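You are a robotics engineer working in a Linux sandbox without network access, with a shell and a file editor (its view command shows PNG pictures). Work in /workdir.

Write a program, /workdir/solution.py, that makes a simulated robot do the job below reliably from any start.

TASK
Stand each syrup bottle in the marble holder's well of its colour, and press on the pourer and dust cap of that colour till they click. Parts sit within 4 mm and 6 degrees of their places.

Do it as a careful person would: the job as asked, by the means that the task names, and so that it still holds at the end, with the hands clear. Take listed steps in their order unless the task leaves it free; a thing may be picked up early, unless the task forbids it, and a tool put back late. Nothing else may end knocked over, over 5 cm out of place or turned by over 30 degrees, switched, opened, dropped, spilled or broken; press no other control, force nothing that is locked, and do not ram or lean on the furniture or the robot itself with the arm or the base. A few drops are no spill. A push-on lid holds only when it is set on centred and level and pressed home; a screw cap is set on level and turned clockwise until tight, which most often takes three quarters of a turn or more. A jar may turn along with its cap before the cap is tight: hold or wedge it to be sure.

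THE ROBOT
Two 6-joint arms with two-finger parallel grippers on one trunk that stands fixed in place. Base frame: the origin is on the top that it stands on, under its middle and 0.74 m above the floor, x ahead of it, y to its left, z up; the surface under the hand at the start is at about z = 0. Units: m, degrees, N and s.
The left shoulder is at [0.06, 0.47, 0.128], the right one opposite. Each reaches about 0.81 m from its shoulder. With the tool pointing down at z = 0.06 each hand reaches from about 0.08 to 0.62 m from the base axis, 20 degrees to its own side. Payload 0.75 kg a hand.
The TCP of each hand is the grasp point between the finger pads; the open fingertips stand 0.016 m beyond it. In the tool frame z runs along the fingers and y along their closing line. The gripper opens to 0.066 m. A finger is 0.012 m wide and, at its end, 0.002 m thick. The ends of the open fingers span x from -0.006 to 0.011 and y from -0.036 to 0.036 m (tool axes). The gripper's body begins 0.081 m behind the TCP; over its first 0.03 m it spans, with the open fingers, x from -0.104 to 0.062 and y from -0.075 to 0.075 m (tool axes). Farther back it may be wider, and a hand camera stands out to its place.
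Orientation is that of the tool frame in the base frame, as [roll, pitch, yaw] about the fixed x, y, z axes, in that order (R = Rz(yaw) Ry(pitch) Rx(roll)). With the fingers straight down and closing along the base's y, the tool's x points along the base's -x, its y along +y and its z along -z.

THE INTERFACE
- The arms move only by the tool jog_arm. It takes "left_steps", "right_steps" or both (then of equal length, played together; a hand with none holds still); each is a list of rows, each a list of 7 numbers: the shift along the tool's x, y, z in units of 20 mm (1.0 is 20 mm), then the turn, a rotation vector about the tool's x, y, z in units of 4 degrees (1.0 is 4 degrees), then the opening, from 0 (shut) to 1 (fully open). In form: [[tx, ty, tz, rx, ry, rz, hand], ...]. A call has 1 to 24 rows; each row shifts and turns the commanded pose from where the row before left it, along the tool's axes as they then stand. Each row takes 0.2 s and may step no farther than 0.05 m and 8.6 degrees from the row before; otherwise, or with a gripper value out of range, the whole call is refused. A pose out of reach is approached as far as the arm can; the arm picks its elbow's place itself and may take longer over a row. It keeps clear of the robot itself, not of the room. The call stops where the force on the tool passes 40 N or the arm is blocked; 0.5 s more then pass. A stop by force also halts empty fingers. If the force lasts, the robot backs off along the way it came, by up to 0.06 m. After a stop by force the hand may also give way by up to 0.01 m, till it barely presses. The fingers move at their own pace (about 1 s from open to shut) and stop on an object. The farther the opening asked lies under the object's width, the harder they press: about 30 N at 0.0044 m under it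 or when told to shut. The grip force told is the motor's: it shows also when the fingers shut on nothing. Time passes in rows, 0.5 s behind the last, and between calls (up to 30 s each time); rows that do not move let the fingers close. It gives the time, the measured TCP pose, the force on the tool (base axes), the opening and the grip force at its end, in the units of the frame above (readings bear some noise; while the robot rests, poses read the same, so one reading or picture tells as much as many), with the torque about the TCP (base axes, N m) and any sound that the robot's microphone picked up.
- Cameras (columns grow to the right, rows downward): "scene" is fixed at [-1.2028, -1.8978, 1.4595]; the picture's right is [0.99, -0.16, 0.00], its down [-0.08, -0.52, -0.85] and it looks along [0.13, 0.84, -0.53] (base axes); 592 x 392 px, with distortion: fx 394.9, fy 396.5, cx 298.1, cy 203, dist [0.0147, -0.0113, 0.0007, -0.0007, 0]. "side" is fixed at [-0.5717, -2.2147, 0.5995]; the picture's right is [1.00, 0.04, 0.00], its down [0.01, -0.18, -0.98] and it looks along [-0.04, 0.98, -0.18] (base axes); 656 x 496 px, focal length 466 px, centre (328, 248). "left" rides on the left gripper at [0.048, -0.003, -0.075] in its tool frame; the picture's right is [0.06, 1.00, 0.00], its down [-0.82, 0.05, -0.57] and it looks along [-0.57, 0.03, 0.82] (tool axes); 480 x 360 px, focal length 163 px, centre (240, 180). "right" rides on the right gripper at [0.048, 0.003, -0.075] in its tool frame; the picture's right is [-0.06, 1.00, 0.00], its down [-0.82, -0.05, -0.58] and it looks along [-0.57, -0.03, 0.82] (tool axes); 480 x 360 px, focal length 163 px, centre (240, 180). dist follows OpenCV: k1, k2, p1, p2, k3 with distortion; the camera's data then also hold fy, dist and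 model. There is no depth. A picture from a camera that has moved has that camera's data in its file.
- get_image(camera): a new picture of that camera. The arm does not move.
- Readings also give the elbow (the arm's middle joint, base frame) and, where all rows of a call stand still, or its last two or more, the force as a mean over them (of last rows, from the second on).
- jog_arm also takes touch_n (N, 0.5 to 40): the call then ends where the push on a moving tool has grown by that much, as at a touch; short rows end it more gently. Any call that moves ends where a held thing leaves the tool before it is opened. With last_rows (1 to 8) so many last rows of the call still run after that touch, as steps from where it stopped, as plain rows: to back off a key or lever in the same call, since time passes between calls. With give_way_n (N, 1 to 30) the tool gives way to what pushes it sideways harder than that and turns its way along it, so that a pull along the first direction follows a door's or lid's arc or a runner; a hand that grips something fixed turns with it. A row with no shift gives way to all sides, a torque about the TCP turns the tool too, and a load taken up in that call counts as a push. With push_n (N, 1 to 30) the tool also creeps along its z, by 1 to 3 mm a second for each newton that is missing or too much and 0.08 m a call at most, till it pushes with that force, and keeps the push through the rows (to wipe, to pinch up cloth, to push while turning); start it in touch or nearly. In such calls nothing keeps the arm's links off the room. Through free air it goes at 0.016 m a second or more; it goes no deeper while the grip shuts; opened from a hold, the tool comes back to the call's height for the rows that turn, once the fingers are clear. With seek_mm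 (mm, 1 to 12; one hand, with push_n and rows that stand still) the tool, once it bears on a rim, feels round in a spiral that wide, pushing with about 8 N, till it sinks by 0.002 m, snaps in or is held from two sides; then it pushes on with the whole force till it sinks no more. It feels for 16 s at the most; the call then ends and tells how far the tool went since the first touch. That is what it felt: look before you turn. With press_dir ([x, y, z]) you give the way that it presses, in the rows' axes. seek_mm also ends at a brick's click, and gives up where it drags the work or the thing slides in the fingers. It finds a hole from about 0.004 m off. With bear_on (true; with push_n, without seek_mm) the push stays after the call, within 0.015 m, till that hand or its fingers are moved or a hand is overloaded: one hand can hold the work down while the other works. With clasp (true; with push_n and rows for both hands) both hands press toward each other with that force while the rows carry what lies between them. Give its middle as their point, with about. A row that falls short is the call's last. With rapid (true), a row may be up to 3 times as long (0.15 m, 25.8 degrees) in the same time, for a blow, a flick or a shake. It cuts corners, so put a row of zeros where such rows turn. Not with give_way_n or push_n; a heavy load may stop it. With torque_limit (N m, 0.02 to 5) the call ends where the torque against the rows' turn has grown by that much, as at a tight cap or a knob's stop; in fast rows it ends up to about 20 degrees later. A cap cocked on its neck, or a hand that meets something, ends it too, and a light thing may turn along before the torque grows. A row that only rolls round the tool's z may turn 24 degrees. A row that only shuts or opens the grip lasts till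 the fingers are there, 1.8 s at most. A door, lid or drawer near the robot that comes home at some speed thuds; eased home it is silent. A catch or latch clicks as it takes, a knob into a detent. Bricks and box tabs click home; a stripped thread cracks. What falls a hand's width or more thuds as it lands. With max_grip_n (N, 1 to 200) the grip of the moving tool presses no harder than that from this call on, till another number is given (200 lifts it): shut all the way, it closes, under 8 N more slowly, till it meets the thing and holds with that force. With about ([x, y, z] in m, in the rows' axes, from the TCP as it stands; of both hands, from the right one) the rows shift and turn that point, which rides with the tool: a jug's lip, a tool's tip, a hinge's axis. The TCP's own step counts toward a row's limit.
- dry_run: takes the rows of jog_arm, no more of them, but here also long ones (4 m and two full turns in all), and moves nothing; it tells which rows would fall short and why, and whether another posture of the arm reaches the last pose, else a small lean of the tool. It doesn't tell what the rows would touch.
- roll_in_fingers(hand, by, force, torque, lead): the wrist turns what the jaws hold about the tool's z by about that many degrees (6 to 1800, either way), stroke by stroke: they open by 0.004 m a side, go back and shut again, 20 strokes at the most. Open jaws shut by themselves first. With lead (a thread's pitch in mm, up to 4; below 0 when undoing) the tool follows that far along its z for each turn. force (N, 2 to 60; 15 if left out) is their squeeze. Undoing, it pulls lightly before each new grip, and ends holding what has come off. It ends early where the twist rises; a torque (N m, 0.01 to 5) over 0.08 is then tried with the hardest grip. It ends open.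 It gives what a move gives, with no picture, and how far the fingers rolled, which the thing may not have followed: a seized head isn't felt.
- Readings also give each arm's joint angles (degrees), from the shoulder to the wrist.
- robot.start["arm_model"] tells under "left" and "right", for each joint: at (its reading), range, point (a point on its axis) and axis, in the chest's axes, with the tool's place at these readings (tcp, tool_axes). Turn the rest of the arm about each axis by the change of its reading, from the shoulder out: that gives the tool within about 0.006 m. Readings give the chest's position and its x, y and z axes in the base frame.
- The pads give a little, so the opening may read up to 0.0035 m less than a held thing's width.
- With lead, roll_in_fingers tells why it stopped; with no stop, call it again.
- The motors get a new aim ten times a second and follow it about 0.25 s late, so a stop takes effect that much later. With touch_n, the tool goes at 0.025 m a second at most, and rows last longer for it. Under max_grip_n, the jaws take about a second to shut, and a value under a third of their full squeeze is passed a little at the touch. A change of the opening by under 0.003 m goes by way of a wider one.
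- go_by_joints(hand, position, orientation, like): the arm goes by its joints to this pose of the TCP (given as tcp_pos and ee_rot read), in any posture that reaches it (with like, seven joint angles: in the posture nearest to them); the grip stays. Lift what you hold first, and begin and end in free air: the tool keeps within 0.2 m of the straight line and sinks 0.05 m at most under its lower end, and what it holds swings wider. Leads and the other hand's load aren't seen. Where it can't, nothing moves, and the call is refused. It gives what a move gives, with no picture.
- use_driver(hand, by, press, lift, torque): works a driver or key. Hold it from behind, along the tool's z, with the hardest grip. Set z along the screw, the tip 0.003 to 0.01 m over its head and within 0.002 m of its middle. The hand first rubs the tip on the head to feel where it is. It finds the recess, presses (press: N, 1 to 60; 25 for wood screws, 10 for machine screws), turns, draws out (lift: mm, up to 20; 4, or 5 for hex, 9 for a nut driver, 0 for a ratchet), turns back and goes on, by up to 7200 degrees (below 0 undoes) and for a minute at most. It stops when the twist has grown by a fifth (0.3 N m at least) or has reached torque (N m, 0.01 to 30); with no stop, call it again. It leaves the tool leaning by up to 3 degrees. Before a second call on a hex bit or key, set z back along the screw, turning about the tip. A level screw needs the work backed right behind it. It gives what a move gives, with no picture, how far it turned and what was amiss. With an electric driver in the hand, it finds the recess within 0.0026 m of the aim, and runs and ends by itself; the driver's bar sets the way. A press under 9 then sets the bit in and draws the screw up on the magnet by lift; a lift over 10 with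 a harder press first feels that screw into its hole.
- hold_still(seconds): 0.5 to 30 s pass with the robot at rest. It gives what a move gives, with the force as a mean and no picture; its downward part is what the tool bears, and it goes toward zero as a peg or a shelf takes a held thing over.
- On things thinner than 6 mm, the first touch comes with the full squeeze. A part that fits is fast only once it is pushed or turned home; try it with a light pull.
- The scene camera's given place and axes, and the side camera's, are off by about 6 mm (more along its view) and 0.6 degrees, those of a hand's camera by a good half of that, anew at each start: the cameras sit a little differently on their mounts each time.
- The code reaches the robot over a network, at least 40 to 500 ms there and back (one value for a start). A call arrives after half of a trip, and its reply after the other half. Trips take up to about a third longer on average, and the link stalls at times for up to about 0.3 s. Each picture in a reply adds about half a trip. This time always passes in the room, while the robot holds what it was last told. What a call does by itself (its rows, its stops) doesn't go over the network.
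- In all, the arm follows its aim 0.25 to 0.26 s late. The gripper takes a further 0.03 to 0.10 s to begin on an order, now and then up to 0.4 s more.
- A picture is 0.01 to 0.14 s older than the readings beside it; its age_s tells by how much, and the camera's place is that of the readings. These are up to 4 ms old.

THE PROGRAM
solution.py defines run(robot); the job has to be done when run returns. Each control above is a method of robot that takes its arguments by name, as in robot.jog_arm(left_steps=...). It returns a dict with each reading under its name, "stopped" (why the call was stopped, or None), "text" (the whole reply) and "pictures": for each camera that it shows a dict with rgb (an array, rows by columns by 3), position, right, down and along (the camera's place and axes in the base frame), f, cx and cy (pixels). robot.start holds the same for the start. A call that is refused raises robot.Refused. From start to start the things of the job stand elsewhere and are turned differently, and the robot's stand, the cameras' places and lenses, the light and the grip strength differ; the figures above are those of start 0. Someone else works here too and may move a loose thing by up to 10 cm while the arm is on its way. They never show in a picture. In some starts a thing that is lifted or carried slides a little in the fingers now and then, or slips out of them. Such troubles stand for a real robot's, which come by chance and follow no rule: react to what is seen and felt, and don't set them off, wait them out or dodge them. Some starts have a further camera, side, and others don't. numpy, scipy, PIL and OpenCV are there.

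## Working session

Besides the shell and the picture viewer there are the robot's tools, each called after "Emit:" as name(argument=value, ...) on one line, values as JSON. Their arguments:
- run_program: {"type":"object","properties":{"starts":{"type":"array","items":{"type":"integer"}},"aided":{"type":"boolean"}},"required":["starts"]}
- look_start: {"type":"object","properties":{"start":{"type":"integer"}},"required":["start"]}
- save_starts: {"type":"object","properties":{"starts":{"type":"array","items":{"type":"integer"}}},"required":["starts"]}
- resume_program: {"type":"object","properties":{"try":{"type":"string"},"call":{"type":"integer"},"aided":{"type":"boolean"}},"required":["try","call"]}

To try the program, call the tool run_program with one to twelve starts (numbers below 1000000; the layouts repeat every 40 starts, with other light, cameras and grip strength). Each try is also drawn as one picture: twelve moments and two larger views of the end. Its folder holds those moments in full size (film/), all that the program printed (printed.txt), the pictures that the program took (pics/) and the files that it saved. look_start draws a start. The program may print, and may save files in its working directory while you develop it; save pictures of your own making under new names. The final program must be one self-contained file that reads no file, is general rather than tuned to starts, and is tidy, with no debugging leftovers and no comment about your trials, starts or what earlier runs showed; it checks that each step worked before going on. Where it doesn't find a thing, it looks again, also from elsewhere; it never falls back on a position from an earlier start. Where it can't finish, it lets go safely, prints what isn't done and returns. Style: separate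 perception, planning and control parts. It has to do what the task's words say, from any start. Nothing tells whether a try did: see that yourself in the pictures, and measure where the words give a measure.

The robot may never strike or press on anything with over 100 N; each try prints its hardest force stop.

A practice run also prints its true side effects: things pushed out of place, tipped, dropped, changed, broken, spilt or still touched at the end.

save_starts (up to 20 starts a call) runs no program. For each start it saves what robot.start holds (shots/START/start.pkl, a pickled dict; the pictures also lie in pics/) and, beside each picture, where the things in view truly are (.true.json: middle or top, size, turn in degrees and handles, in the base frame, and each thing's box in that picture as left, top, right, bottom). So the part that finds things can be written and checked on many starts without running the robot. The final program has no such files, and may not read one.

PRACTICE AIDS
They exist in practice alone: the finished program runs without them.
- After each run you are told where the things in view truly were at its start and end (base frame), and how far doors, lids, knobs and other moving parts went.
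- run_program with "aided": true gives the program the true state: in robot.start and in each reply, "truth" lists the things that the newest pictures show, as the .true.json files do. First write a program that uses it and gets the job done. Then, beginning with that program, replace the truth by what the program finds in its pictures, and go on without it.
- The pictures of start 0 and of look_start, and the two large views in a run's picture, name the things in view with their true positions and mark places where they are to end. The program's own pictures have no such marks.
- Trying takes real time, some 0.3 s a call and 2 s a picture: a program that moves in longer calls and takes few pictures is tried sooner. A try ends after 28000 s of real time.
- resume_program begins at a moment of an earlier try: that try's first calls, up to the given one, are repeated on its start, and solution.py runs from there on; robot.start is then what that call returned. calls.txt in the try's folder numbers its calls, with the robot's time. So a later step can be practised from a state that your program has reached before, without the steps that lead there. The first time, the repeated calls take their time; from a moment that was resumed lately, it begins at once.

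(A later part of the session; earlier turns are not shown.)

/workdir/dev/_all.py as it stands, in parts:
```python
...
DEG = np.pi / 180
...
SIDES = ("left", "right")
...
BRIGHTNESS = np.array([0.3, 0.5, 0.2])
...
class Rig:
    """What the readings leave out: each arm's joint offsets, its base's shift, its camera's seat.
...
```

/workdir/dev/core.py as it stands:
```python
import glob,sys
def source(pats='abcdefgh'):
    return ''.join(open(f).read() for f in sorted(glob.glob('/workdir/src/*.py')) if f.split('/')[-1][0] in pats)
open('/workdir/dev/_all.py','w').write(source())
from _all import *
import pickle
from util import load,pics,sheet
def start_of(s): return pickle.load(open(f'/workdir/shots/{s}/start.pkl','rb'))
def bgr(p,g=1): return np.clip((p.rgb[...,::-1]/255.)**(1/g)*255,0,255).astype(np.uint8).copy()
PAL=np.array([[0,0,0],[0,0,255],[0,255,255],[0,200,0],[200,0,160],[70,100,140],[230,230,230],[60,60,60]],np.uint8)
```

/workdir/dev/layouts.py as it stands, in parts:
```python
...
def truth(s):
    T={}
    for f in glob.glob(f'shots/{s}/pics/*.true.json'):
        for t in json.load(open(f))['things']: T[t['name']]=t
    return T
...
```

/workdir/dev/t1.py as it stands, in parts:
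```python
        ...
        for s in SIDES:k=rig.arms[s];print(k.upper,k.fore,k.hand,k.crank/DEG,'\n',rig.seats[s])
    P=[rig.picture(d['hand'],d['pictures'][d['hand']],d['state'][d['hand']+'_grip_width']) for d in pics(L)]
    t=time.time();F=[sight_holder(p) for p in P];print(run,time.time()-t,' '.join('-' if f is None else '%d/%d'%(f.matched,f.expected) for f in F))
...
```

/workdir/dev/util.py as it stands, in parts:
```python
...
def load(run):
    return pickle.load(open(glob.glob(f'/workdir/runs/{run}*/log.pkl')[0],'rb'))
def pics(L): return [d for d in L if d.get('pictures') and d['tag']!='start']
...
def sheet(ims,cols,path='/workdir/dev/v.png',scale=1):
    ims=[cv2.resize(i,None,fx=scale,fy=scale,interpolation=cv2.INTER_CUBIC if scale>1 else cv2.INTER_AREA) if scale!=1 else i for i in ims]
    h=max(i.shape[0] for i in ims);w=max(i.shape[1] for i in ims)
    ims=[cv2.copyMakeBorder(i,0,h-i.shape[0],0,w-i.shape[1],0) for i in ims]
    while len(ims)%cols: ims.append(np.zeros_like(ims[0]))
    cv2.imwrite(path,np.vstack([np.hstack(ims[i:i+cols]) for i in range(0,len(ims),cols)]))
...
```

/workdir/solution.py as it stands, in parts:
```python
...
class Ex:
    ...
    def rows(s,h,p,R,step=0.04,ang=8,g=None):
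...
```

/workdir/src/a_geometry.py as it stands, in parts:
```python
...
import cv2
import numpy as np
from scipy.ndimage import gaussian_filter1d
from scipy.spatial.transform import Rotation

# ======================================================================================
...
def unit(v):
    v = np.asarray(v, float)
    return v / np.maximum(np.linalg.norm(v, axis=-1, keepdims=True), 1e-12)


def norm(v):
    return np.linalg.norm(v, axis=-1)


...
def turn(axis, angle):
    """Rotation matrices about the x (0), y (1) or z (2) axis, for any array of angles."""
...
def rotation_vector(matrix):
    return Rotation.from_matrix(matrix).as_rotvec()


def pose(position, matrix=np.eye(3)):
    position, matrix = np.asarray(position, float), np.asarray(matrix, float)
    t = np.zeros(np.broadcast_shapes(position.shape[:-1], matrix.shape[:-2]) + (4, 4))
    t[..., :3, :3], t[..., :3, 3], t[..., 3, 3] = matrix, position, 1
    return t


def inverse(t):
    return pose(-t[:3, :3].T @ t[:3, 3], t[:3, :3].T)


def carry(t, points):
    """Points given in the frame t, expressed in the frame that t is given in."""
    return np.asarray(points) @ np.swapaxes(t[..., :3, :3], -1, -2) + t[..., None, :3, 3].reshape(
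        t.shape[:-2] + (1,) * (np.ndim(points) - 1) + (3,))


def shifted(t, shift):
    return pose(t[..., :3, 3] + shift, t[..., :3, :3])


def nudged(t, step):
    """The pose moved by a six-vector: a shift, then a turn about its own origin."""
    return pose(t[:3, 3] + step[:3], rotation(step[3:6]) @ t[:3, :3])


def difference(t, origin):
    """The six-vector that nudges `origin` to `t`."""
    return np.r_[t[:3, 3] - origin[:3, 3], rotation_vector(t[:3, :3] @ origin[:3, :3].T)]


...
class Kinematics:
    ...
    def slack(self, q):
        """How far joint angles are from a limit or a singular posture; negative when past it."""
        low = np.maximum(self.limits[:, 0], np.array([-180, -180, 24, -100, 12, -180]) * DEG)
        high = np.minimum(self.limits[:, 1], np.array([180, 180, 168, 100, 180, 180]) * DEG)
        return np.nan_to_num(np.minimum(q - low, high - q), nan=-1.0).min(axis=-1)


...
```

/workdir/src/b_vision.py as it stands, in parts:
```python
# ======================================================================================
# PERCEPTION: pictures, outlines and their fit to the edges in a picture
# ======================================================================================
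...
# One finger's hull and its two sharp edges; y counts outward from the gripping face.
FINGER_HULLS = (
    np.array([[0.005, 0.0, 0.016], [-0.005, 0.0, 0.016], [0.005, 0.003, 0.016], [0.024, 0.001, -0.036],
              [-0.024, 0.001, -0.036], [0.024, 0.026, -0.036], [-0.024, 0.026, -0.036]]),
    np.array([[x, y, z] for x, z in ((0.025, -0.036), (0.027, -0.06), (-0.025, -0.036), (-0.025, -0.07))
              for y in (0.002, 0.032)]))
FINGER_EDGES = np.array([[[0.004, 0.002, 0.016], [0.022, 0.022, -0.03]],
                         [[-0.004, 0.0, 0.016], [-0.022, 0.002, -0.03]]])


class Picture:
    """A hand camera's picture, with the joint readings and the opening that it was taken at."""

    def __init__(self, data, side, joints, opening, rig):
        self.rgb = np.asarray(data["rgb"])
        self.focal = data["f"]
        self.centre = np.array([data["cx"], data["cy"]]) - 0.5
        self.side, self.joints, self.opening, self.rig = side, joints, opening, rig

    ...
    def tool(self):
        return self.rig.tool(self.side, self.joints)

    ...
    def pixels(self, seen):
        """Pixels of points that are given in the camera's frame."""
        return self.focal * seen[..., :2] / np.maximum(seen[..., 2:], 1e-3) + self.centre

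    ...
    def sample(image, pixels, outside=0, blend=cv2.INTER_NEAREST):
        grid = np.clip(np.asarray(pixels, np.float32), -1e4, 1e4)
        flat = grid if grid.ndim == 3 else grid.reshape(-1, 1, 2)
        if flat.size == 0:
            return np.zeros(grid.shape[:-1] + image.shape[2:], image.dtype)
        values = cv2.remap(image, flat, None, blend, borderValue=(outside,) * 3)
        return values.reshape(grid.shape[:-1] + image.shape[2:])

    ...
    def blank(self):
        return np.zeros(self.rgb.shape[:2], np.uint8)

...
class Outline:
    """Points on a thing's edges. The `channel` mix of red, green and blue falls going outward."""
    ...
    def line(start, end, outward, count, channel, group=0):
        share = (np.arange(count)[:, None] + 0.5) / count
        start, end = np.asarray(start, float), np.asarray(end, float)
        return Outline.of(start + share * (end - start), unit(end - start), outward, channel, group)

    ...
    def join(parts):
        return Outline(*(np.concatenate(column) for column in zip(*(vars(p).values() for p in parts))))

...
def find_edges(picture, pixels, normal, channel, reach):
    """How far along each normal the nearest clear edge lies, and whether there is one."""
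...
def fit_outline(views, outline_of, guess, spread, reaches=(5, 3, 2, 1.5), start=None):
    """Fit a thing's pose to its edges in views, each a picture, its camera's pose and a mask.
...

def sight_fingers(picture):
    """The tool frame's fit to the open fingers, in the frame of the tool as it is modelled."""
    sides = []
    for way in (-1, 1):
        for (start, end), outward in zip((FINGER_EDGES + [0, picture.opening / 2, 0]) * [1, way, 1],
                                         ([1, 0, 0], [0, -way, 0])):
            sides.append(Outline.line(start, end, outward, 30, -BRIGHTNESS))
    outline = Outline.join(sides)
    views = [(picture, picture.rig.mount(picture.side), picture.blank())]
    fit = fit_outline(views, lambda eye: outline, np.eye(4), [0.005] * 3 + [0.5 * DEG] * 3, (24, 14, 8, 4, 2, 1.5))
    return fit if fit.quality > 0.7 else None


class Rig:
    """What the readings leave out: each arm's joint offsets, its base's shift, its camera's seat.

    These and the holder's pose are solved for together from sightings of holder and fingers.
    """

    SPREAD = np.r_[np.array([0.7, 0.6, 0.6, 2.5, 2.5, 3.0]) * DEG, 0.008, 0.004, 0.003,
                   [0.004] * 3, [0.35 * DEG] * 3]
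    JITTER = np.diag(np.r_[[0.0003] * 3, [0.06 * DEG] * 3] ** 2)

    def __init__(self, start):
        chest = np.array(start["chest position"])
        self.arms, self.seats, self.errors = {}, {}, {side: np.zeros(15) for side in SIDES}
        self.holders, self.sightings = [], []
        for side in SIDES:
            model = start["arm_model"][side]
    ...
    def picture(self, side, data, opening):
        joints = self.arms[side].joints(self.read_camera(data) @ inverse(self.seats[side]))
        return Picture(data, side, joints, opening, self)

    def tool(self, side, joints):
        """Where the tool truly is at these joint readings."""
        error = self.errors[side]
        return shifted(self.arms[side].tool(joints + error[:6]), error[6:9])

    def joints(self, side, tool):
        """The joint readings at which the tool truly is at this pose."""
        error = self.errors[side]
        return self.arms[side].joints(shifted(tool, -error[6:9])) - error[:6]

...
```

View /workdir/dev/v.png

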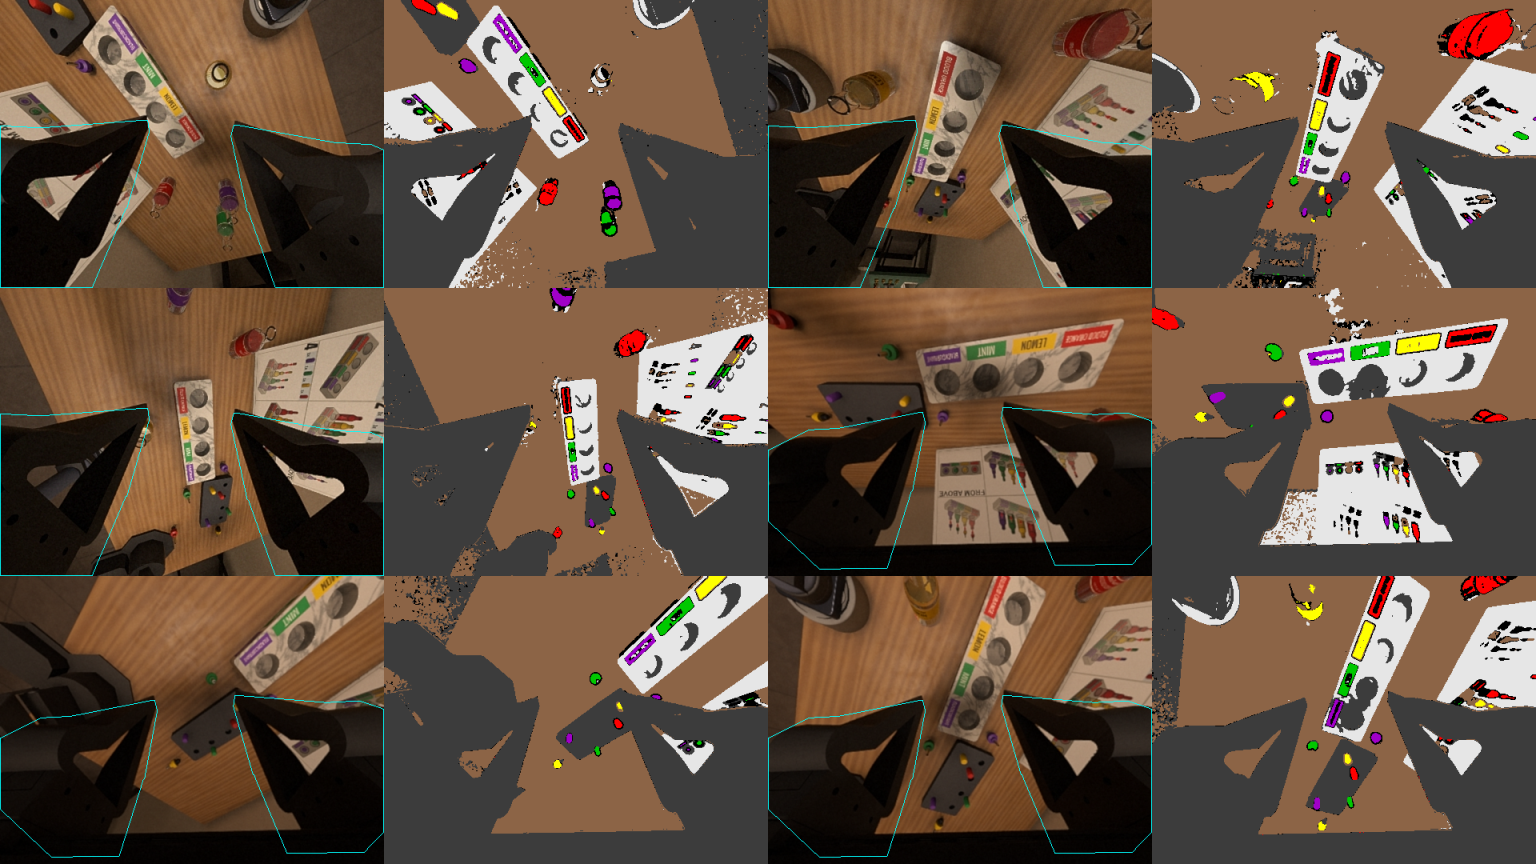

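```bash
cd /workdir/dev; cat > fing.py <<'E'
from core import *
from scipy.optimize import least_squares
from scipy.sparse import lil_matrix
data=[] # (camid, picture)
known={}
L=load('005');rig=Rig(L[0]);PP=pics(L)
for s in range(40):
    st=start_of(s);r=Rig(st)
    for h in SIDES: data.append(((s,h),r.picture(h,st['pictures'][h],st[h+'_grip_width'])))
for i in(27,29,19,20,21): data.append(((0,'right'),rig.picture('right',PP[i]['pictures']['right'],PP[i]['state']['right_grip_width'])))
known={(0,'left'):[6.32,-1,.45],(0,'right'):[1.56,3.86,1.27],(3,'left'):[-2.62,-.18,1.65],(3,'right'):[6.1,.54,4.39],(29,'left'):[.44,.92,-.11],(29,'right'):[4.19,-2.12,-8.23]}
ids=sorted({d[0] for d in data});M=np.zeros((len(ids),6))
for k,v in known.items():M[ids.index(k),:3]=np.array(v)/1000
# line params: x,y at z=.016 and x,y at z=-.025
E=np.array([[.004,.001,.02,.02],[-.004,0,-.02,.002]])
def ends(E): return np.array([[[e[0],e[1],.016],[e[2],e[3],-.025]] for e in E])
def lines(E,w):
    for way in(-1,1):
        for (a,b),o in zip((ends(E)+[0,w/2,0])*[1,way,1],([1,0,0],[0,-way,0])): yield a,b,o
for it,reach in enumerate((14,10,6,3,2,1.5)):
    obs=[]
    for cid,p in data:
        m=nudged(p.rig.seats[p.side],M[ids.index(cid)]);o=[]
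        for k,(a,b,out) in enumerate(lines(E,p.opening)):
            t=np.linspace(.1,.75 if k%2==0 else .95,14)[:,None];X=carry(inverse(m),a+t*(b-a));px=p.pixels(X);d=unit(px[-1]-px[0]);n=np.array([d[1],-d[0]]);n*=np.sign((p.pixels(carry(inverse(m),a+t*(b-a)+np.array(out)*1e-3))-px)[0]@n)
            miss,ok=find_edges(p,px,np.tile(n,(14,1)),np.tile(-BRIGHTNESS,(14,1)),reach)
            if p.opening<.01 and k%2: ok[:]=False
            e=(px+miss[:,None]*n-p.centre)/p.focal;o.append(np.c_[e,np.ones(14)][ok])
        obs.append(o)
    def res(v):
        E=v[:8].reshape(2,4);M=v[8:].reshape(-1,6);out=[]
        for (cid,p),o in zip(data,obs):
            mi=inverse(nudged(p.rig.seats[p.side],M[ids.index(cid)]))
            for (a,b,_),e in zip(lines(E,p.opening),o):
                A,B=carry(mi,np.array([a,b]));n=np.cross(A,B);out.append(e@n/norm(n[:2])*163)
        out.append((M/np.r_[[.0035]*3,[.3*DEG]*3]).ravel()*.3)
        for k,vv in known.items():out.append((M[ids.index(k),:3]*1000-vv)/np.array([.4,.6,.9])*.3)
        return np.concatenate(out)
    v=np.r_[E.ravel(),M.ravel()];n=len(res(v));S=lil_matrix((n,len(v)));r=0
    for (cid,p),o in zip(data,obs):
        k=sum(map(len,o));j=8+6*ids.index(cid);S[r:r+k,:8]=1;S[r:r+k,j:j+6]=1;r+=k
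    nd=r
    for j in range(M.size):S[r,8+j]=1;r+=1
    for k in known:j=8+6*ids.index(k);S[r:r+3,j:j+3]=1;r+=3
    f=least_squares(res,v,jac_sparsity=S,loss='soft_l1',f_scale=max(.5,reach/5),x_scale=1e-3,max_nfev=25)
    E=f.x[:8].reshape(2,4);M=f.x[8:].reshape(-1,6);print(np.median(abs(f.fun[:nd])),(abs(f.fun[:nd])>1).mean(),E.ravel()*1000)
print(M.mean(0)*[1000,1000,1000,57,57,57],M.std(0)*[1000,1000,1000,57,57,57],abs(M).max(0)*[1000,1000,1000,57,57,57])
for k in known:print(k,M[ids.index(k)]*[1000,1000,1000,57,57,57],known[k])
E
time python3 fing.py
```

```text
0.2084576237828496 0.11099320882852293 [ 8.77  2.23 18.39 15.9  -7.47  3.24 -6.99 -0.88]
0.11298511664487537 0.04845535336436733 [ 8.91  1.65 17.99 16.57 -4.06  1.44 -9.58  0.6 ]
0.09546731820280051 0.031634819532908705 [  9.09   0.95  17.89  17.05  -2.61   0.74 -11.14   1.51]
0.08592648213622056 0.01770855557926179 [  9.02   0.98  17.87  16.94  -2.15   0.51 -13.94   3.  ]
0.0816503023554078 0.01113490364025696 [  8.99   0.9   17.76  17.07  -2.04   0.43 -14.58   3.33]
0.08110660209578621 0.007523645743766122 [  8.98   0.85  17.74  17.14  -1.91   0.36 -14.63   3.36]
[ 0.73  0.12 -0.39 -0.01  0.01  0.11] [2.95 2.51 4.76 0.22 0.25 0.74] [ 9.93  9.79 17.3   1.    1.35  3.64]
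(0, 'left') [ 6.52 -0.73  1.07 -0.21  0.2  -0.29] [6.32, -1, 0.45]
(0, 'right') [ 0.57  4.27  0.64 -0.29  0.01 -0.3 ] [1.56, 3.86, 1.27]
(3, 'left') [-2.85 -0.84  1.74 -0.09 -0.11 -0.43] [-2.62, -0.18, 1.65]
(3, 'right') [  9.93  -9.79 -10.8   -1.     0.2   -3.24] [6.1, 0.54, 4.39]
(29, 'left') [ 0.33  0.81  0.43 -0.04  0.13 -0.15] [0.44, 0.92, -0.11]
(29, 'right') [ 3.17 -1.91 -7.68 -0.04 -0.24  0.56] [4.19, -2.12, -8.23]
real	1m2.427s
user	0m54.178s
sys	0m0.308s
```

```bash
cd /workdir/dev; python3 - <<'E'
s=open('fing.py').read()
s=s.replace("E=np.array([[.004,.001,.02,.02],[-.004,0,-.02,.002]])","E=np.array([[.009,.0009,.0177,.017],[-.002,.0004,-.0146,.0034]])")
s=s.replace("for it,reach in enumerate((14,10,6,3,2,1.5)):","""for cid,p in data[:80]:
    lum=cv2.GaussianBlur(np.minimum(p.rgb.max(2),70).astype(np.float32),(0,0),2);best=(-1e9,)
    G=np.array(list(itertools.product(np.arange(-.009,.0091,.0015),np.arange(-.009,.0091,.0015),np.arange(-.012,.0121,.0015))))
    sc=0
    for k,(a,b,out) in enumerate(lines(E,p.opening)):
        t=np.linspace(.1,.8,8)[:,None];X=a+t*(b-a);mi=inverse(p.rig.seats[p.side])
        for sg in(1,-1): sc=sc+sg*p.sample(lum,p.pixels(carry(mi,X[None]+sg*.0015*np.array(out)-G[:,None]))).sum(1)
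    if cid not in known: M[ids.index(cid),:3]=G[sc.argmax()]
for it,reach in enumerate((6,4,3,2,1.5,1.5)):""")
s+="""
ok=(abs(M[:,3:]).max(1)<1*DEG);print(ok.sum(),M[ok].mean(0)*[1000,1000,1000,57,57,57],M[ok].std(0)*[1000,1000,1000,57,57,57])
o=[]
for i in(80,81,82,7):
    cid,p=data[i];a=cv2.resize(bgr(p,1.8),None,fx=1.5,fy=1.5);mi=inverse(nudged(p.rig.seats[p.side],M[ids.index(cid)]))
    for A,B,_ in lines(E,p.opening):
        q=(p.pixels(carry(mi,np.array([A,B])))+.5)*1.5;cv2.line(a,tuple(q[0].astype(int)),tuple(q[1].astype(int)),(0,0,255))
    for hull,way in itertools.product(HULLS,(-1,1)):
        q=((p.pixels(carry(mi,(hull+[0,p.opening/2,0])*[1,way,1]))+.5)*1.5).astype(np.int32);cv2.polylines(a,[cv2.convexHull(q)],True,(255,255,0))
    o.append(a)
sheet(o,2)
"""
s="""import numpy as np
HULLS=(np.array([[.009,0,.016],[-.002,0,.016],[.009,.001,.016],[.020,.002,-.038],[-.021,.004,-.048],[.020,.022,-.038],[-.021,.022,-.048]]),
np.array([[x,y,z] for x,z in((.021,-.036),(.030,-.052),(.028,-.067),(-.02,-.05),(-.02,-.075)) for y in(.003,.028)]))
"""+s
open('fing.py','w').write(s)
E
python3 fing.py
```

```text
0.08556288742004571 0.014646571853109743 [  9.46   0.49  18.03  17.27  -0.94   0.16 -14.04   3.35]
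0.08313648153778833 0.0118946474086661 [  9.43   0.44  18.02  17.23  -1.01   0.19 -14.02   3.32]
0.0798746407520023 0.009139213602550478 [  9.37   0.48  17.97  17.21  -1.14   0.24 -14.21   3.41]
0.0789939819403338 0.005318017443097213 [  9.34   0.51  17.95  17.2   -1.09   0.21 -14.32   3.46]
0.07948313362391982 0.00319693094629156 [  9.35   0.52  17.96  17.2   -1.13   0.23 -14.38   3.5 ]
0.08004360976093866 0.0029850746268656717 [  9.36   0.49  17.97  17.19  -1.08   0.21 -14.37   3.49]
[ 0.82 -0.13  0.18 -0.    0.    0.03] [2.75 2.15 3.55 0.19 0.18 0.29] [6.92 4.94 8.96 0.51 0.51 0.76]
(0, 'left') [ 6.92 -0.72  0.51 -0.21  0.24 -0.29] [6.32, -1, 0.45]
(0, 'right') [ 1.02  4.37  0.12 -0.23  0.01 -0.29] [1.56, 3.86, 1.27]
(3, 'left') [-2.53 -0.81  1.14 -0.08  0.01 -0.41] [-2.62, -0.18, 1.65]
(3, 'right') [4.81 0.51 4.41 0.16 0.19 0.2 ] [6.1, 0.54, 4.39]
(29, 'left') [ 0.7   0.68 -0.08 -0.09  0.2  -0.21] [0.44, 0.92, -0.11]
(29, 'right') [ 3.59 -1.89 -8.24 -0.02 -0.23  0.55] [4.19, -2.12, -8.23]
80 [ 0.82 -0.13  0.18 -0.    0.    0.03] [2.75 2.15 3.55 0.19 0.18 0.29]
```

View /workdir/dev/v.png

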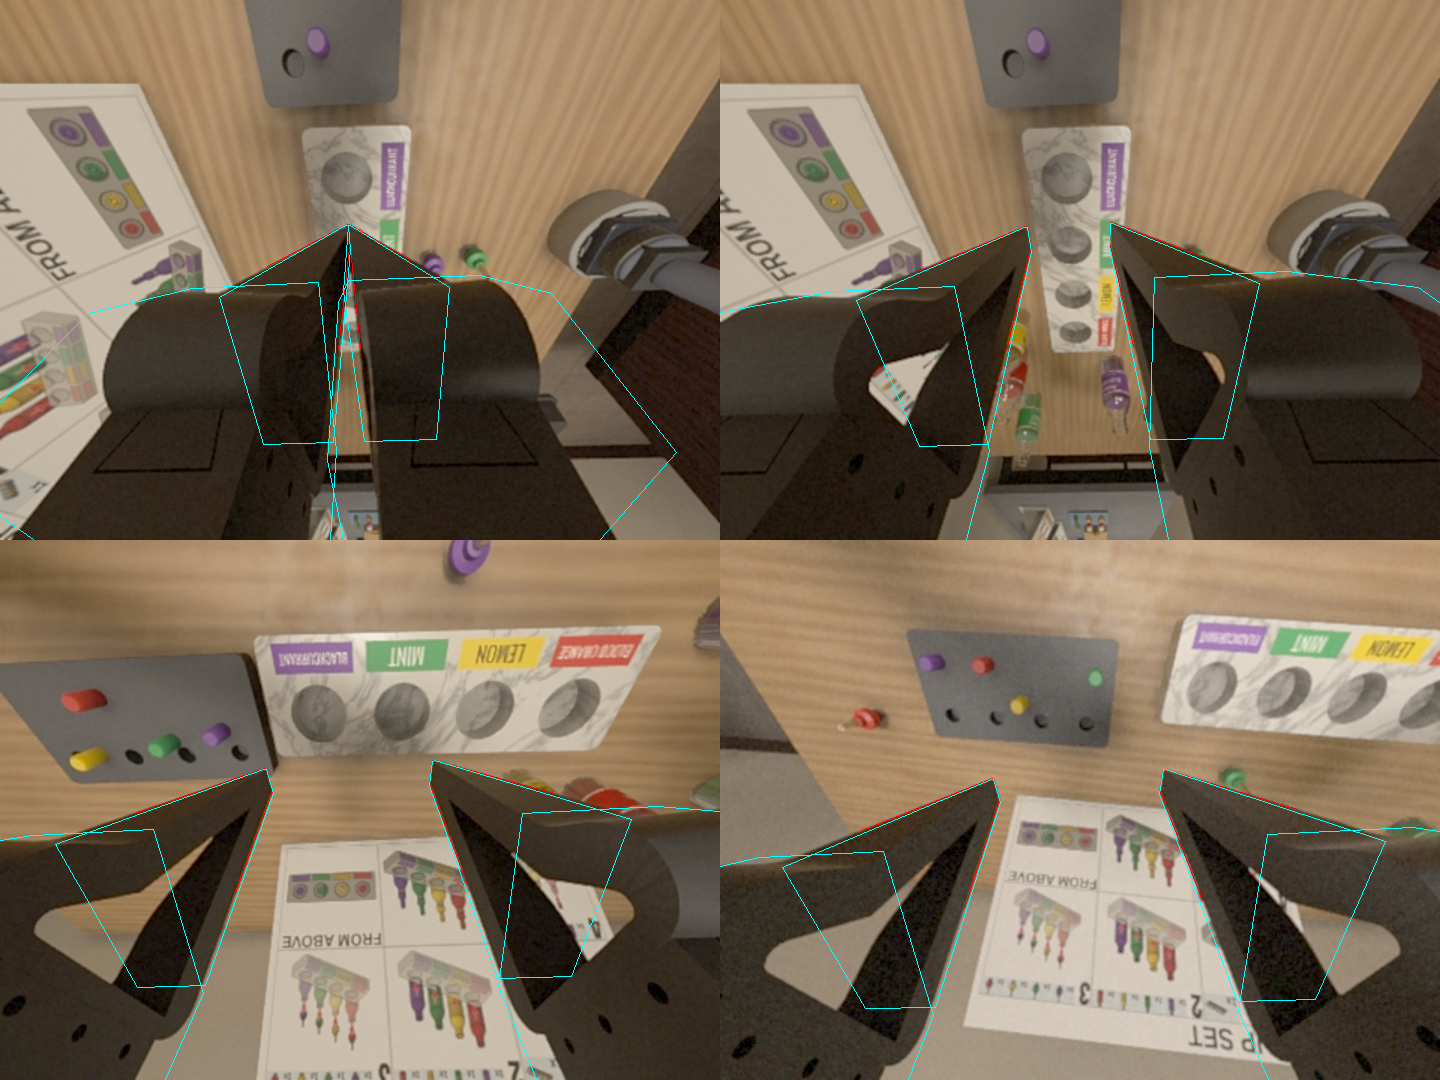

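```bash
cd /workdir; python3 - <<'E'
s=open('src/b_vision.py').read()
i=s.index("FINGER_HULLS = (");j=s.index("class Picture:")
s=s[:i]+'''FINGER_HULLS = (
    np.array([[0.009, 0.0, 0.016], [-0.002, 0.0, 0.016], [0.009, 0.001, 0.016], [0.020, 0.002, -0.038],
              [-0.021, 0.004, -0.048], [0.020, 0.022, -0.038], [-0.021, 0.022, -0.048]]),
    np.array([[x, y, z] for y in (0.004, 0.026)
              for x, z in ((0.021, -0.036), (0.029, -0.052), (0.027, -0.065), (-0.02, -0.05), (-0.02, -0.075))]))
FINGER_EDGES = np.array([[[0.00936, 0.00049, 0.016], [0.01797, 0.01719, -0.025]],
                         [[-0.00108, 0.00021, 0.016], [-0.01437, 0.00349, -0.025]]])


'''+s[j:]
i=s.index("def sight_fingers(");j=s.index("class Rig:")
s=s[:i]+'''def sight_fingers(picture):
    """The fit of the tool frame to the fingers' edges, in the tool frame as modelled, or None."""
    sides = []
    for way in (-1, 1):
        for (tip, root), outward, used in zip((FINGER_EDGES + [0, picture.opening / 2, 0]) * [1, way, 1],
                                              ([1, 0, 0], [0, -way, 0]), (0.75, 0.95)):
            sides.append(Outline.line(tip + 0.08 * (root - tip), tip + used * (root - tip), outward, 24, -BRIGHTNESS))
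    outline, mount = Outline.join(sides), picture.rig.mount(picture.side)
    level = cv2.GaussianBlur(np.minimum(picture.rgb.max(axis=2), 70).astype(np.float32), (0, 0), 2)
    shifts = 0.0015 * np.array(list(itertools.product(range(-7, 8), range(-6, 7), range(-9, 10))))
    contrast = sum(way * picture.sample(level, picture.pixels(carry(
        inverse(mount), shifts[:, None] + (outline.points + way * 0.0015 * outline.outward)[::3]))).sum(axis=1)
        for way in (-1, 1))
    fit = fit_outline([(picture, mount, picture.blank())], lambda eye: outline, np.eye(4),
                      [0.005] * 3 + [0.4 * DEG] * 3, (5, 3, 2, 1.5), start=pose(shifts[contrast.argmax()]))
    return fit if fit.quality > 0.8 else None


'''+s[j:]
s=s.replace("[0.004] * 3, [0.35 * DEG] * 3]","[0.004] * 3, [0.25 * DEG] * 3]")
open('src/b_vision.py','w').write(s)
E
cat > dev/ex2lib.py <<'E'


import pickle
class Ex:
    def __init__(s,robot):
        s.robot=robot; s.log=[]; s.rig=Rig(robot.start); s.q={}; s.cmd={}; s.grip={h:1 for h in SIDES}
        s.truth={t['name']:t for t in robot.start.get('truth',[])}
        s.rec('start',robot.start); s.cmd=dict(s.q)
    def rec(s,tag,r,**kw):
        if 't' in r:
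            s.last=r
            for h in SIDES: s.q[h]=s.rig.arms[h].joints(pose(r[h+'_tcp_pos'],Rotation.from_euler('xyz',r[h+'_ee_rot'],degrees=True).as_matrix()))
        d=dict(r); d['tag']=tag; d['cmd']=dict(s.cmd); d['q']=dict(s.q); d.update(kw); s.log.append(d)
    def save(s): pickle.dump(s.log,open('log.pkl','wb'))
    def sync(s,h,q):
        t=s.rig.arms[h].tool(q)
        r=s.robot.go_by_joints(hand=h,position=t[:3,3].tolist(),orientation=Rotation.from_matrix(t[:3,:3]).as_euler('xyz',degrees=True).tolist())
        s.cmd[h]=q; s.rec('sync',r,hand=h)
    def play(s,h,qs,tag='play',**kw):
        T=s.rig.arms[h].tool(np.array([s.cmd[h]]+list(qs)));rows=[]
        for a,b in zip(T,T[1:]):
            d=inverse(a)@b; rows.append([*map(float,d[:3,3]/.02),*map(float,rotation_vector(d[:3,:3])/DEG/4),float(s.grip[h])])
        for i in range(0,len(rows),24): r=s.robot.jog_arm(**{h+'_steps':rows[i:i+24]},**kw)
        prev=s.cmd[h]; s.cmd[h]=qs[-1]; s.rec(tag,r,hand=h,path=np.array([prev]+list(qs)))
        if r['stopped']: print('stopped',tag,r['stopped'])
        return r
    def goq(s,h,q,step=.035,ang=7.5,tag='go',**kw):
        assert s.rig.arms[h].slack(q)>0,q/DEG
        L=s.cmd[h]+np.linspace(0,1,41)[:,None]*(q-s.cmd[h]);T=s.rig.arms[h].tool(L)
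        d=np.array([difference(b,a) for a,b in zip(T,T[1:])]);n=int(np.ceil(40*max(norm(d[:,:3]).max()/step,norm(d[:,3:]).max()/DEG/ang,1e-6)))
        return s.play(h,s.cmd[h]+np.linspace(0,1,n+1)[1:,None]*(q-s.cmd[h]),tag,**kw)
    def go(s,h,T,**kw): return s.goq(h,s.rig.joints(h,T),**kw)
    def line(s,h,T,step=.02,tag='line',**kw):
        a=s.rig.tool(h,s.cmd[h]);d=difference(T,a);n=max(1,int(np.ceil(max(norm(d[:3])/step,norm(d[3:])/DEG/7))))
        return s.play(h,[s.rig.joints(h,nudged(a,d*(i+1)/n)) for i in range(n)],tag,**kw)
    def hand(s,h,g,**kw):
        s.grip[h]=g; r=s.robot.jog_arm(**{h+'_steps':[[0,0,0,0,0,0,g]]},**kw); s.rec('grip',r,hand=h); return r
    def pic(s,h,tag='pic'):
        r=s.robot.get_image(camera=h); s.rec(tag,r,hand=h,state={k:v for k,v in s.last.items() if k not in('pictures','text','truth')})
        s.truth.update({t['name']:t for t in r.get('truth',[])})
        return s.rig.picture(h,r['pictures'][h],s.last[h+'_grip_width'])
    def radial(s,h,p): d=np.array(p)-s.rig.arms[h].shoulder; return np.arctan2(d[1],d[0])
def tool_at(p,heading,tilt=0): return pose(p,turn(2,heading)@turn(1,np.pi-tilt))
E
cat > dev/e3.py <<'E'
def run(robot):
    x=Ex(robot);rng=np.random.default_rng(0)
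    try:
        for h in SIDES: x.sync(h,x.rig.joints(h,tool_at([.33,.4 if h=='left' else -.4,.28],0)))
        for h,name,z,back in(('right','purple pourer',.036,.0),('right','green dust cap',.055,0),('left','mint syrup bottle',.12,.02)):
            c=np.array(x.truth[name]['centre']);c[2]=z;a=x.radial(h,c);u=np.array([np.cos(a),np.sin(a),0])
            x.go(h,tool_at(c+[0,0,.15],a,0));x.line(h,tool_at(c+[0,0,.06],a,0));x.pic(h,name)
            x.line(h,tool_at(c+[0,0,.05],a,30*DEG));x.line(h,tool_at(c+[0,0,.01],a,30*DEG));x.pic(h,name)
            x.line(h,tool_at(c-back*u+[0,0,.01],a,55*DEG));x.pic(h,name)
            x.line(h,tool_at(c-back*u+.015*u,a,55*DEG));x.pic(h,name)
            if back: x.line(h,tool_at(c-.07*u-[0,0,.04],a,55*DEG));x.pic(h,name);x.line(h,tool_at(c-.07*u+[0,0,.05],a,55*DEG))
            x.line(h,tool_at(c-back*u+[0,0,.08],a,45*DEG));x.line(h,tool_at(c+[0,0,.17],a,10*DEG))
        h='right'
        for T in(tool_at([.3,-.05,.22],60*DEG,20*DEG),tool_at([.25,-.3,.15],20*DEG,0)):
            x.go(h,shifted(T,[0,0,.05]));q0=x.rig.joints(h,T)
            for step in(.02,.005):
                for k in range(3):
                    x.line(h,shifted(T,[0,0,.02]));x.line(h,T,step=step,tag='down%g'%step)
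            for k in range(5):
                x.line(h,shifted(T,[*rng.normal(0,.006,2),.02]));x.line(h,T,step=.01,tag='slant')
            w=np.array([.25,.8,.8,.8,.6,.8])*DEG
            for name,amps in(('d1',[1.6,-1.4,1.2,-1.05,.9,-.75,.6,-.45,.3,-.15,0]),('d2',np.repeat([1.5,-1.2,1,-.8,.65,-.5,.35,-.2,0],2))):
                for k in range(4):
                    x.line(h,shifted(T,rng.normal(0,.012,3)));x.line(h,T,tag='before')
                    x.play(h,[q0+a*w*[1,1,-1,1,1,1] for a in amps],tag=name)
    finally: x.save()
E
cat src/a_*.py src/b_*.py dev/ex2lib.py dev/e3.py > solution.py
```

```text
(no output)
```

Emit:
run_program(starts=[3], aided=true)

```text
start 3: the program ran to its end; ended at 208 s after 135 calls; force stops 0; side effects: none; picture: runs/007_start3/film.png
truly, at the start (base frame, m): marble bottle holder middle [0.289, 0.063, 0.021], turned -91.0 degrees; blood orange syrup bottle middle [0.273, 0.464, 0.063], turned -33.0 degrees; lemon syrup bottle middle [0.132, 0.156, 0.063], turned 116.0 degrees; mint syrup bottle middle [0.487, 0.33, 0.063], turned 144.0 degrees; blackcurrant syrup bottle middle [0.24, 0.333, 0.063], turned -9.0 degrees; red pourer middle [0.361, -0.483, 0.031], turned -69.0 degrees; red dust cap middle [0.289, -0.301, 0.04], turned 90.0 degrees; yellow pourer middle [0.133, -0.205, 0.031], turned -130.0 degrees; yellow dust cap middle [0.327, -0.264, 0.04], turned 22.0 degrees; green pourer middle [0.411, 0.026, 0.031], turned 173.0 degrees; green dust cap middle [0.294, -0.177, 0.04], turned 120.0 degrees; purple pourer middle [0.499, -0.383, 0.031], turned 107.0 degrees; purple dust cap middle [0.289, -0.359, 0.04], turned 90.0 degrees; pourer stand middle [0.319, -0.272, 0.013],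 turned -90.0 degrees; syrup leaflet middle [0.578, -0.085, 0.133], turned -92.0 degrees
truly, at the end (base frame, m): marble bottle holder middle [0.289, 0.063, 0.021], turned -91.0 degrees; blood orange syrup bottle middle [0.273, 0.464, 0.063], turned -33.0 degrees; lemon syrup bottle middle [0.132, 0.156, 0.063], turned 116.0 degrees; mint syrup bottle middle [0.487, 0.33, 0.063], turned 144.0 degrees; blackcurrant syrup bottle middle [0.24, 0.333, 0.063], turned -9.0 degrees; red pourer middle [0.361, -0.483, 0.031], turned -69.0 degrees; red dust cap middle [0.289, -0.301, 0.04], turned 90.0 degrees; yellow pourer middle [0.133, -0.205, 0.031], turned -130.0 degrees; yellow dust cap middle [0.327, -0.264, 0.04], turned 22.0 degrees; purple pourer middle [0.499, -0.383, 0.031], turned 107.0 degrees; purple dust cap middle [0.289, -0.359, 0.04], turned 90.0 degrees; pourer stand middle [0.319, -0.272, 0.013], turned -90.0 degrees; syrup leaflet middle [0.578, -0.085, 0.133], turned -92.0 degrees
```

```bash
cd /workdir/dev; cat > t2.py <<'E'
from core import *
L=load('007');rig=Rig(L[0])
for d in L:
    if d['tag'] in('sync','down0.02','down0.005','slant','before','d1','d2'):
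        h=d['hand'];k=rig.arms[h];e=difference(k.tool(d['q'][h]),k.tool(d['cmd'][h]))
        print('%-9s'%d['tag'],(d['q'][h]-d['cmd'][h])/DEG,e[:3]*1000,'dir',np.sign(d['path'][-1]-d['path'][-2]).astype(int) if d['tag']=='slant' else '')
sheet([cv2.resize(np.clip((cv2.cvtColor(p['pictures'][p['hand']]['rgb'],4)[40:280,150:330]/255)**.7*290,0,255).astype(np.uint8),None,fx=1.7,fy=1.7,interpolation=cv2.INTER_CUBIC) for p in pics(L)],5)
E
python3 t2.py
```

```text
sync      [-0.16  1.1  -0.01 -0.02  0.15 -0.26] [ 2.1 -1.4 -5.3] dir 
sync      [ 0.22  1.12 -0.15 -0.01  0.17  0.41] [ 2.4  1.7 -4.7] dir 
down0.02  [ 0.13  1.29  0.09 -0.07  0.22  0.24] [ -0.3   1.2 -11.7] dir 
down0.02  [ 0.14  1.21  0.42 -0.07 -0.03  0.26] [ -0.6   0.9 -12.9] dir 
down0.02  [ 0.15  1.27 -0.02 -0.08  0.15  0.26] [ -0.1   1.8 -10.8] dir 
down0.005 [ 0.15  1.23  0.34 -0.08 -0.07  0.26] [ -0.4   1.3 -12.5] dir 
down0.005 [ 0.13  1.22  0.27 -0.07  0.    0.24] [ -0.3   1.2 -12.1] dir 
down0.005 [ 0.12  1.19  0.44 -0.07 -0.03  0.23] [ -0.5   0.7 -12.8] dir 
slant     [ 0.13  1.2   0.31 -0.07 -0.01  0.25] [ -0.4   1.1 -12.1] dir [ 1  1  1 -1 -1  1]
slant     [-0.14  1.08  0.27  0.02 -0.05 -0.04] [  1.4   0.2 -10.8] dir [ 1 -1  1 -1 -1  1]
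slant     [ 0.27  1.13  0.07 -0.09  0.1   0.29] [ -1.2   2.  -10.1] dir [-1 -1  1  1 -1 -1]
slant     [-0.26  1.44  0.27  0.06  0.09 -0.17] [  2.2  -0.2 -14. ] dir [ 1 -1  1 -1 -1  1]
slant     [-0.26  0.39  0.22  0.06 -0.01 -0.17] [ 1.7 -1.1 -4.7] dir [ 1  1  1 -1 -1  1]
before    [ 0.27  0.38  1.66 -0.12 -0.54  0.4 ] [ -3.3  -2.  -13.2] dir 
d1        [ 0.01  0.99  0.69  0.11 -0.09 -0.03] [ -0.7  -0.3 -12.7] dir 
before    [-0.26  0.05  1.99  0.2  -0.54 -0.31] [ -1.2  -5.1 -12.5] dir 
d1        [-0.01  0.82  1.02 -0.13  0.06  0.13] [ -0.8  -2.4 -13.5] dir 
before    [ 0.35  0.31  1.09 -0.22  0.1   0.41] [-3.7 -2.  -9.7] dir 
d1        [ 0.03  0.74  0.99  0.24 -0.23 -0.15] [ -1.7  -0.8 -12.3] dir 
before    [-0.38  1.08  0.72  0.42 -0.2  -0.7 ] [  1.5  -1.1 -13.5] dir 
d1        [ 0.02  0.99  0.81  0.   -0.3   0.02] [ -0.3  -0.2 -13.2] dir 
before    [ 0.26  0.98  0.66 -0.19 -0.24  0.32] [ -1.4   0.8 -12.2] dir 
d2        [-0.05  0.95  0.6  -0.01  0.05  0.05] [  0.   -0.9 -11.9] dir 
before    [-0.47  0.05  1.8   0.17 -0.35 -0.51] [  0.5  -6.  -11.5] dir 
d2        [-0.08  0.67  1.01  0.11 -0.39 -0.02] [ -0.3  -1.2 -11.7] dir 
before    [ 0.1   0.7   1.64  0.16 -0.23  0.14] [ -3.1  -2.7 -16. ] dir 
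d2        [-0.03  0.78  1.21  0.02 -0.38 -0.03] [ -0.7  -1.6 -13.8] dir 
before    [-0.04  0.61  1.22  0.13  0.07 -0.08] [ -1.8  -3.  -13. ] dir 
d2        [-0.06  0.63  1.26 -0.04  0.   -0.14] [ -1.1  -3.3 -13.4] dir 
down0.02  [-0.3  -0.17  0.49  0.17 -0.17 -0.65] [-0.9 -1.8 -1.7] dir 
down0.02  [-0.29 -0.35  0.33  0.17  0.17 -0.64] [-1.3 -2.1 -0.1] dir 
down0.02  [-0.27 -0.37  0.15  0.17  0.37 -0.62] [-1.2 -1.9  0.9] dir 
down0.005 [-0.24 -0.16  0.18  0.17  0.13 -0.59] [-0.7 -1.3 -0.2] dir 
down0.005 [-0.3  -0.04  0.29  0.17 -0.1  -0.55] [-0.3 -1.3 -1.3] dir 
down0.005 [-0.36 -0.15  0.51  0.17 -0.21 -0.61] [-0.7 -2.  -1.9] dir 
slant     [-0.26 -0.14  0.42  0.15  0.09 -0.5 ] [-1.4 -2.1 -1.5] dir [-1  1  1 -1 -1 -1]
slant     [-0.18 -0.02  0.37  0.17 -0.21 -0.33] [-0.7 -0.9 -1.8] dir [-1  1  1 -1 -1 -1]
slant     [-0.11  0.79  0.26  0.21 -0.27 -0.17] [-0.2  0.1 -4.8] dir [-1 -1  1  1 -1 -1]
slant     [-0.19  0.    0.28  0.17 -0.13 -0.24] [-0.5 -0.8 -1.4] dir [-1  1  1  1 -1 -1]
slant     [-0.57  0.56  0.36  0.2  -0.14 -0.73] [ 0.4 -2.1 -4.3] dir [ 1 -1  1 -1 -1  1]
before    [-0.74 -0.4   0.43  0.17  0.12 -0.99] [-0.2 -3.8 -0.4] dir 
d1        [-0.37  0.35  0.65  0.11 -0.18 -0.31] [-1.  -2.6 -4.8] dir 
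before    [-0.34  0.98  0.19  0.05 -0.22 -0.26] [ 1.  -0.9 -5.3] dir 
d1        [-0.38  0.32  0.75  0.24 -0.2  -0.55] [-1.6 -2.6 -5.2] dir 
before    [-0.7  -0.15  1.35  0.17 -0.2  -1.05] [-2.9 -5.9 -6.1] dir 
d1        [-0.21  0.28  1.02  0.29 -0.33 -0.09] [-2.9 -2.5 -6.3] dir 
before    [-0.49 -0.17  1.    0.17 -0.15 -0.64] [-2.3 -4.2 -4.3] dir 
d1        [-0.17  0.34  0.86  0.15 -0.29 -0.22] [-2.2 -2.3 -5.8] dir 
before    [-0.05  0.57  0.94  0.15 -0.59 -0.1 ] [-2.  -1.4 -7.2] dir 
d2        [-0.18  0.26  0.89 -0.   -0.08 -0.18] [-2.5 -3.3 -5.6] dir 
before    [ 0.15 -0.01  1.37  0.   -0.28  0.24] [-4.8 -3.4 -6.8] dir 
d2        [-0.33  0.38  0.91  0.09 -0.24 -0.25] [-1.9 -3.2 -6.2] dir 
before    [-0.47  0.68  0.15  0.11 -0.02 -0.7 ] [ 0.8 -1.6 -3.8] dir 
d2        [-0.04  0.34  0.83  0.12 -0.36  0.02] [-2.2 -1.7 -5.7] dir 
before    [ 0.2   0.65  0.6   0.12 -0.43  0.36] [-1.8  0.1 -5.9] dir 
d2        [-0.31  0.29  0.97  0.01 -0.4  -0.61] [-1.6 -3.2 -6.1] dir 
```

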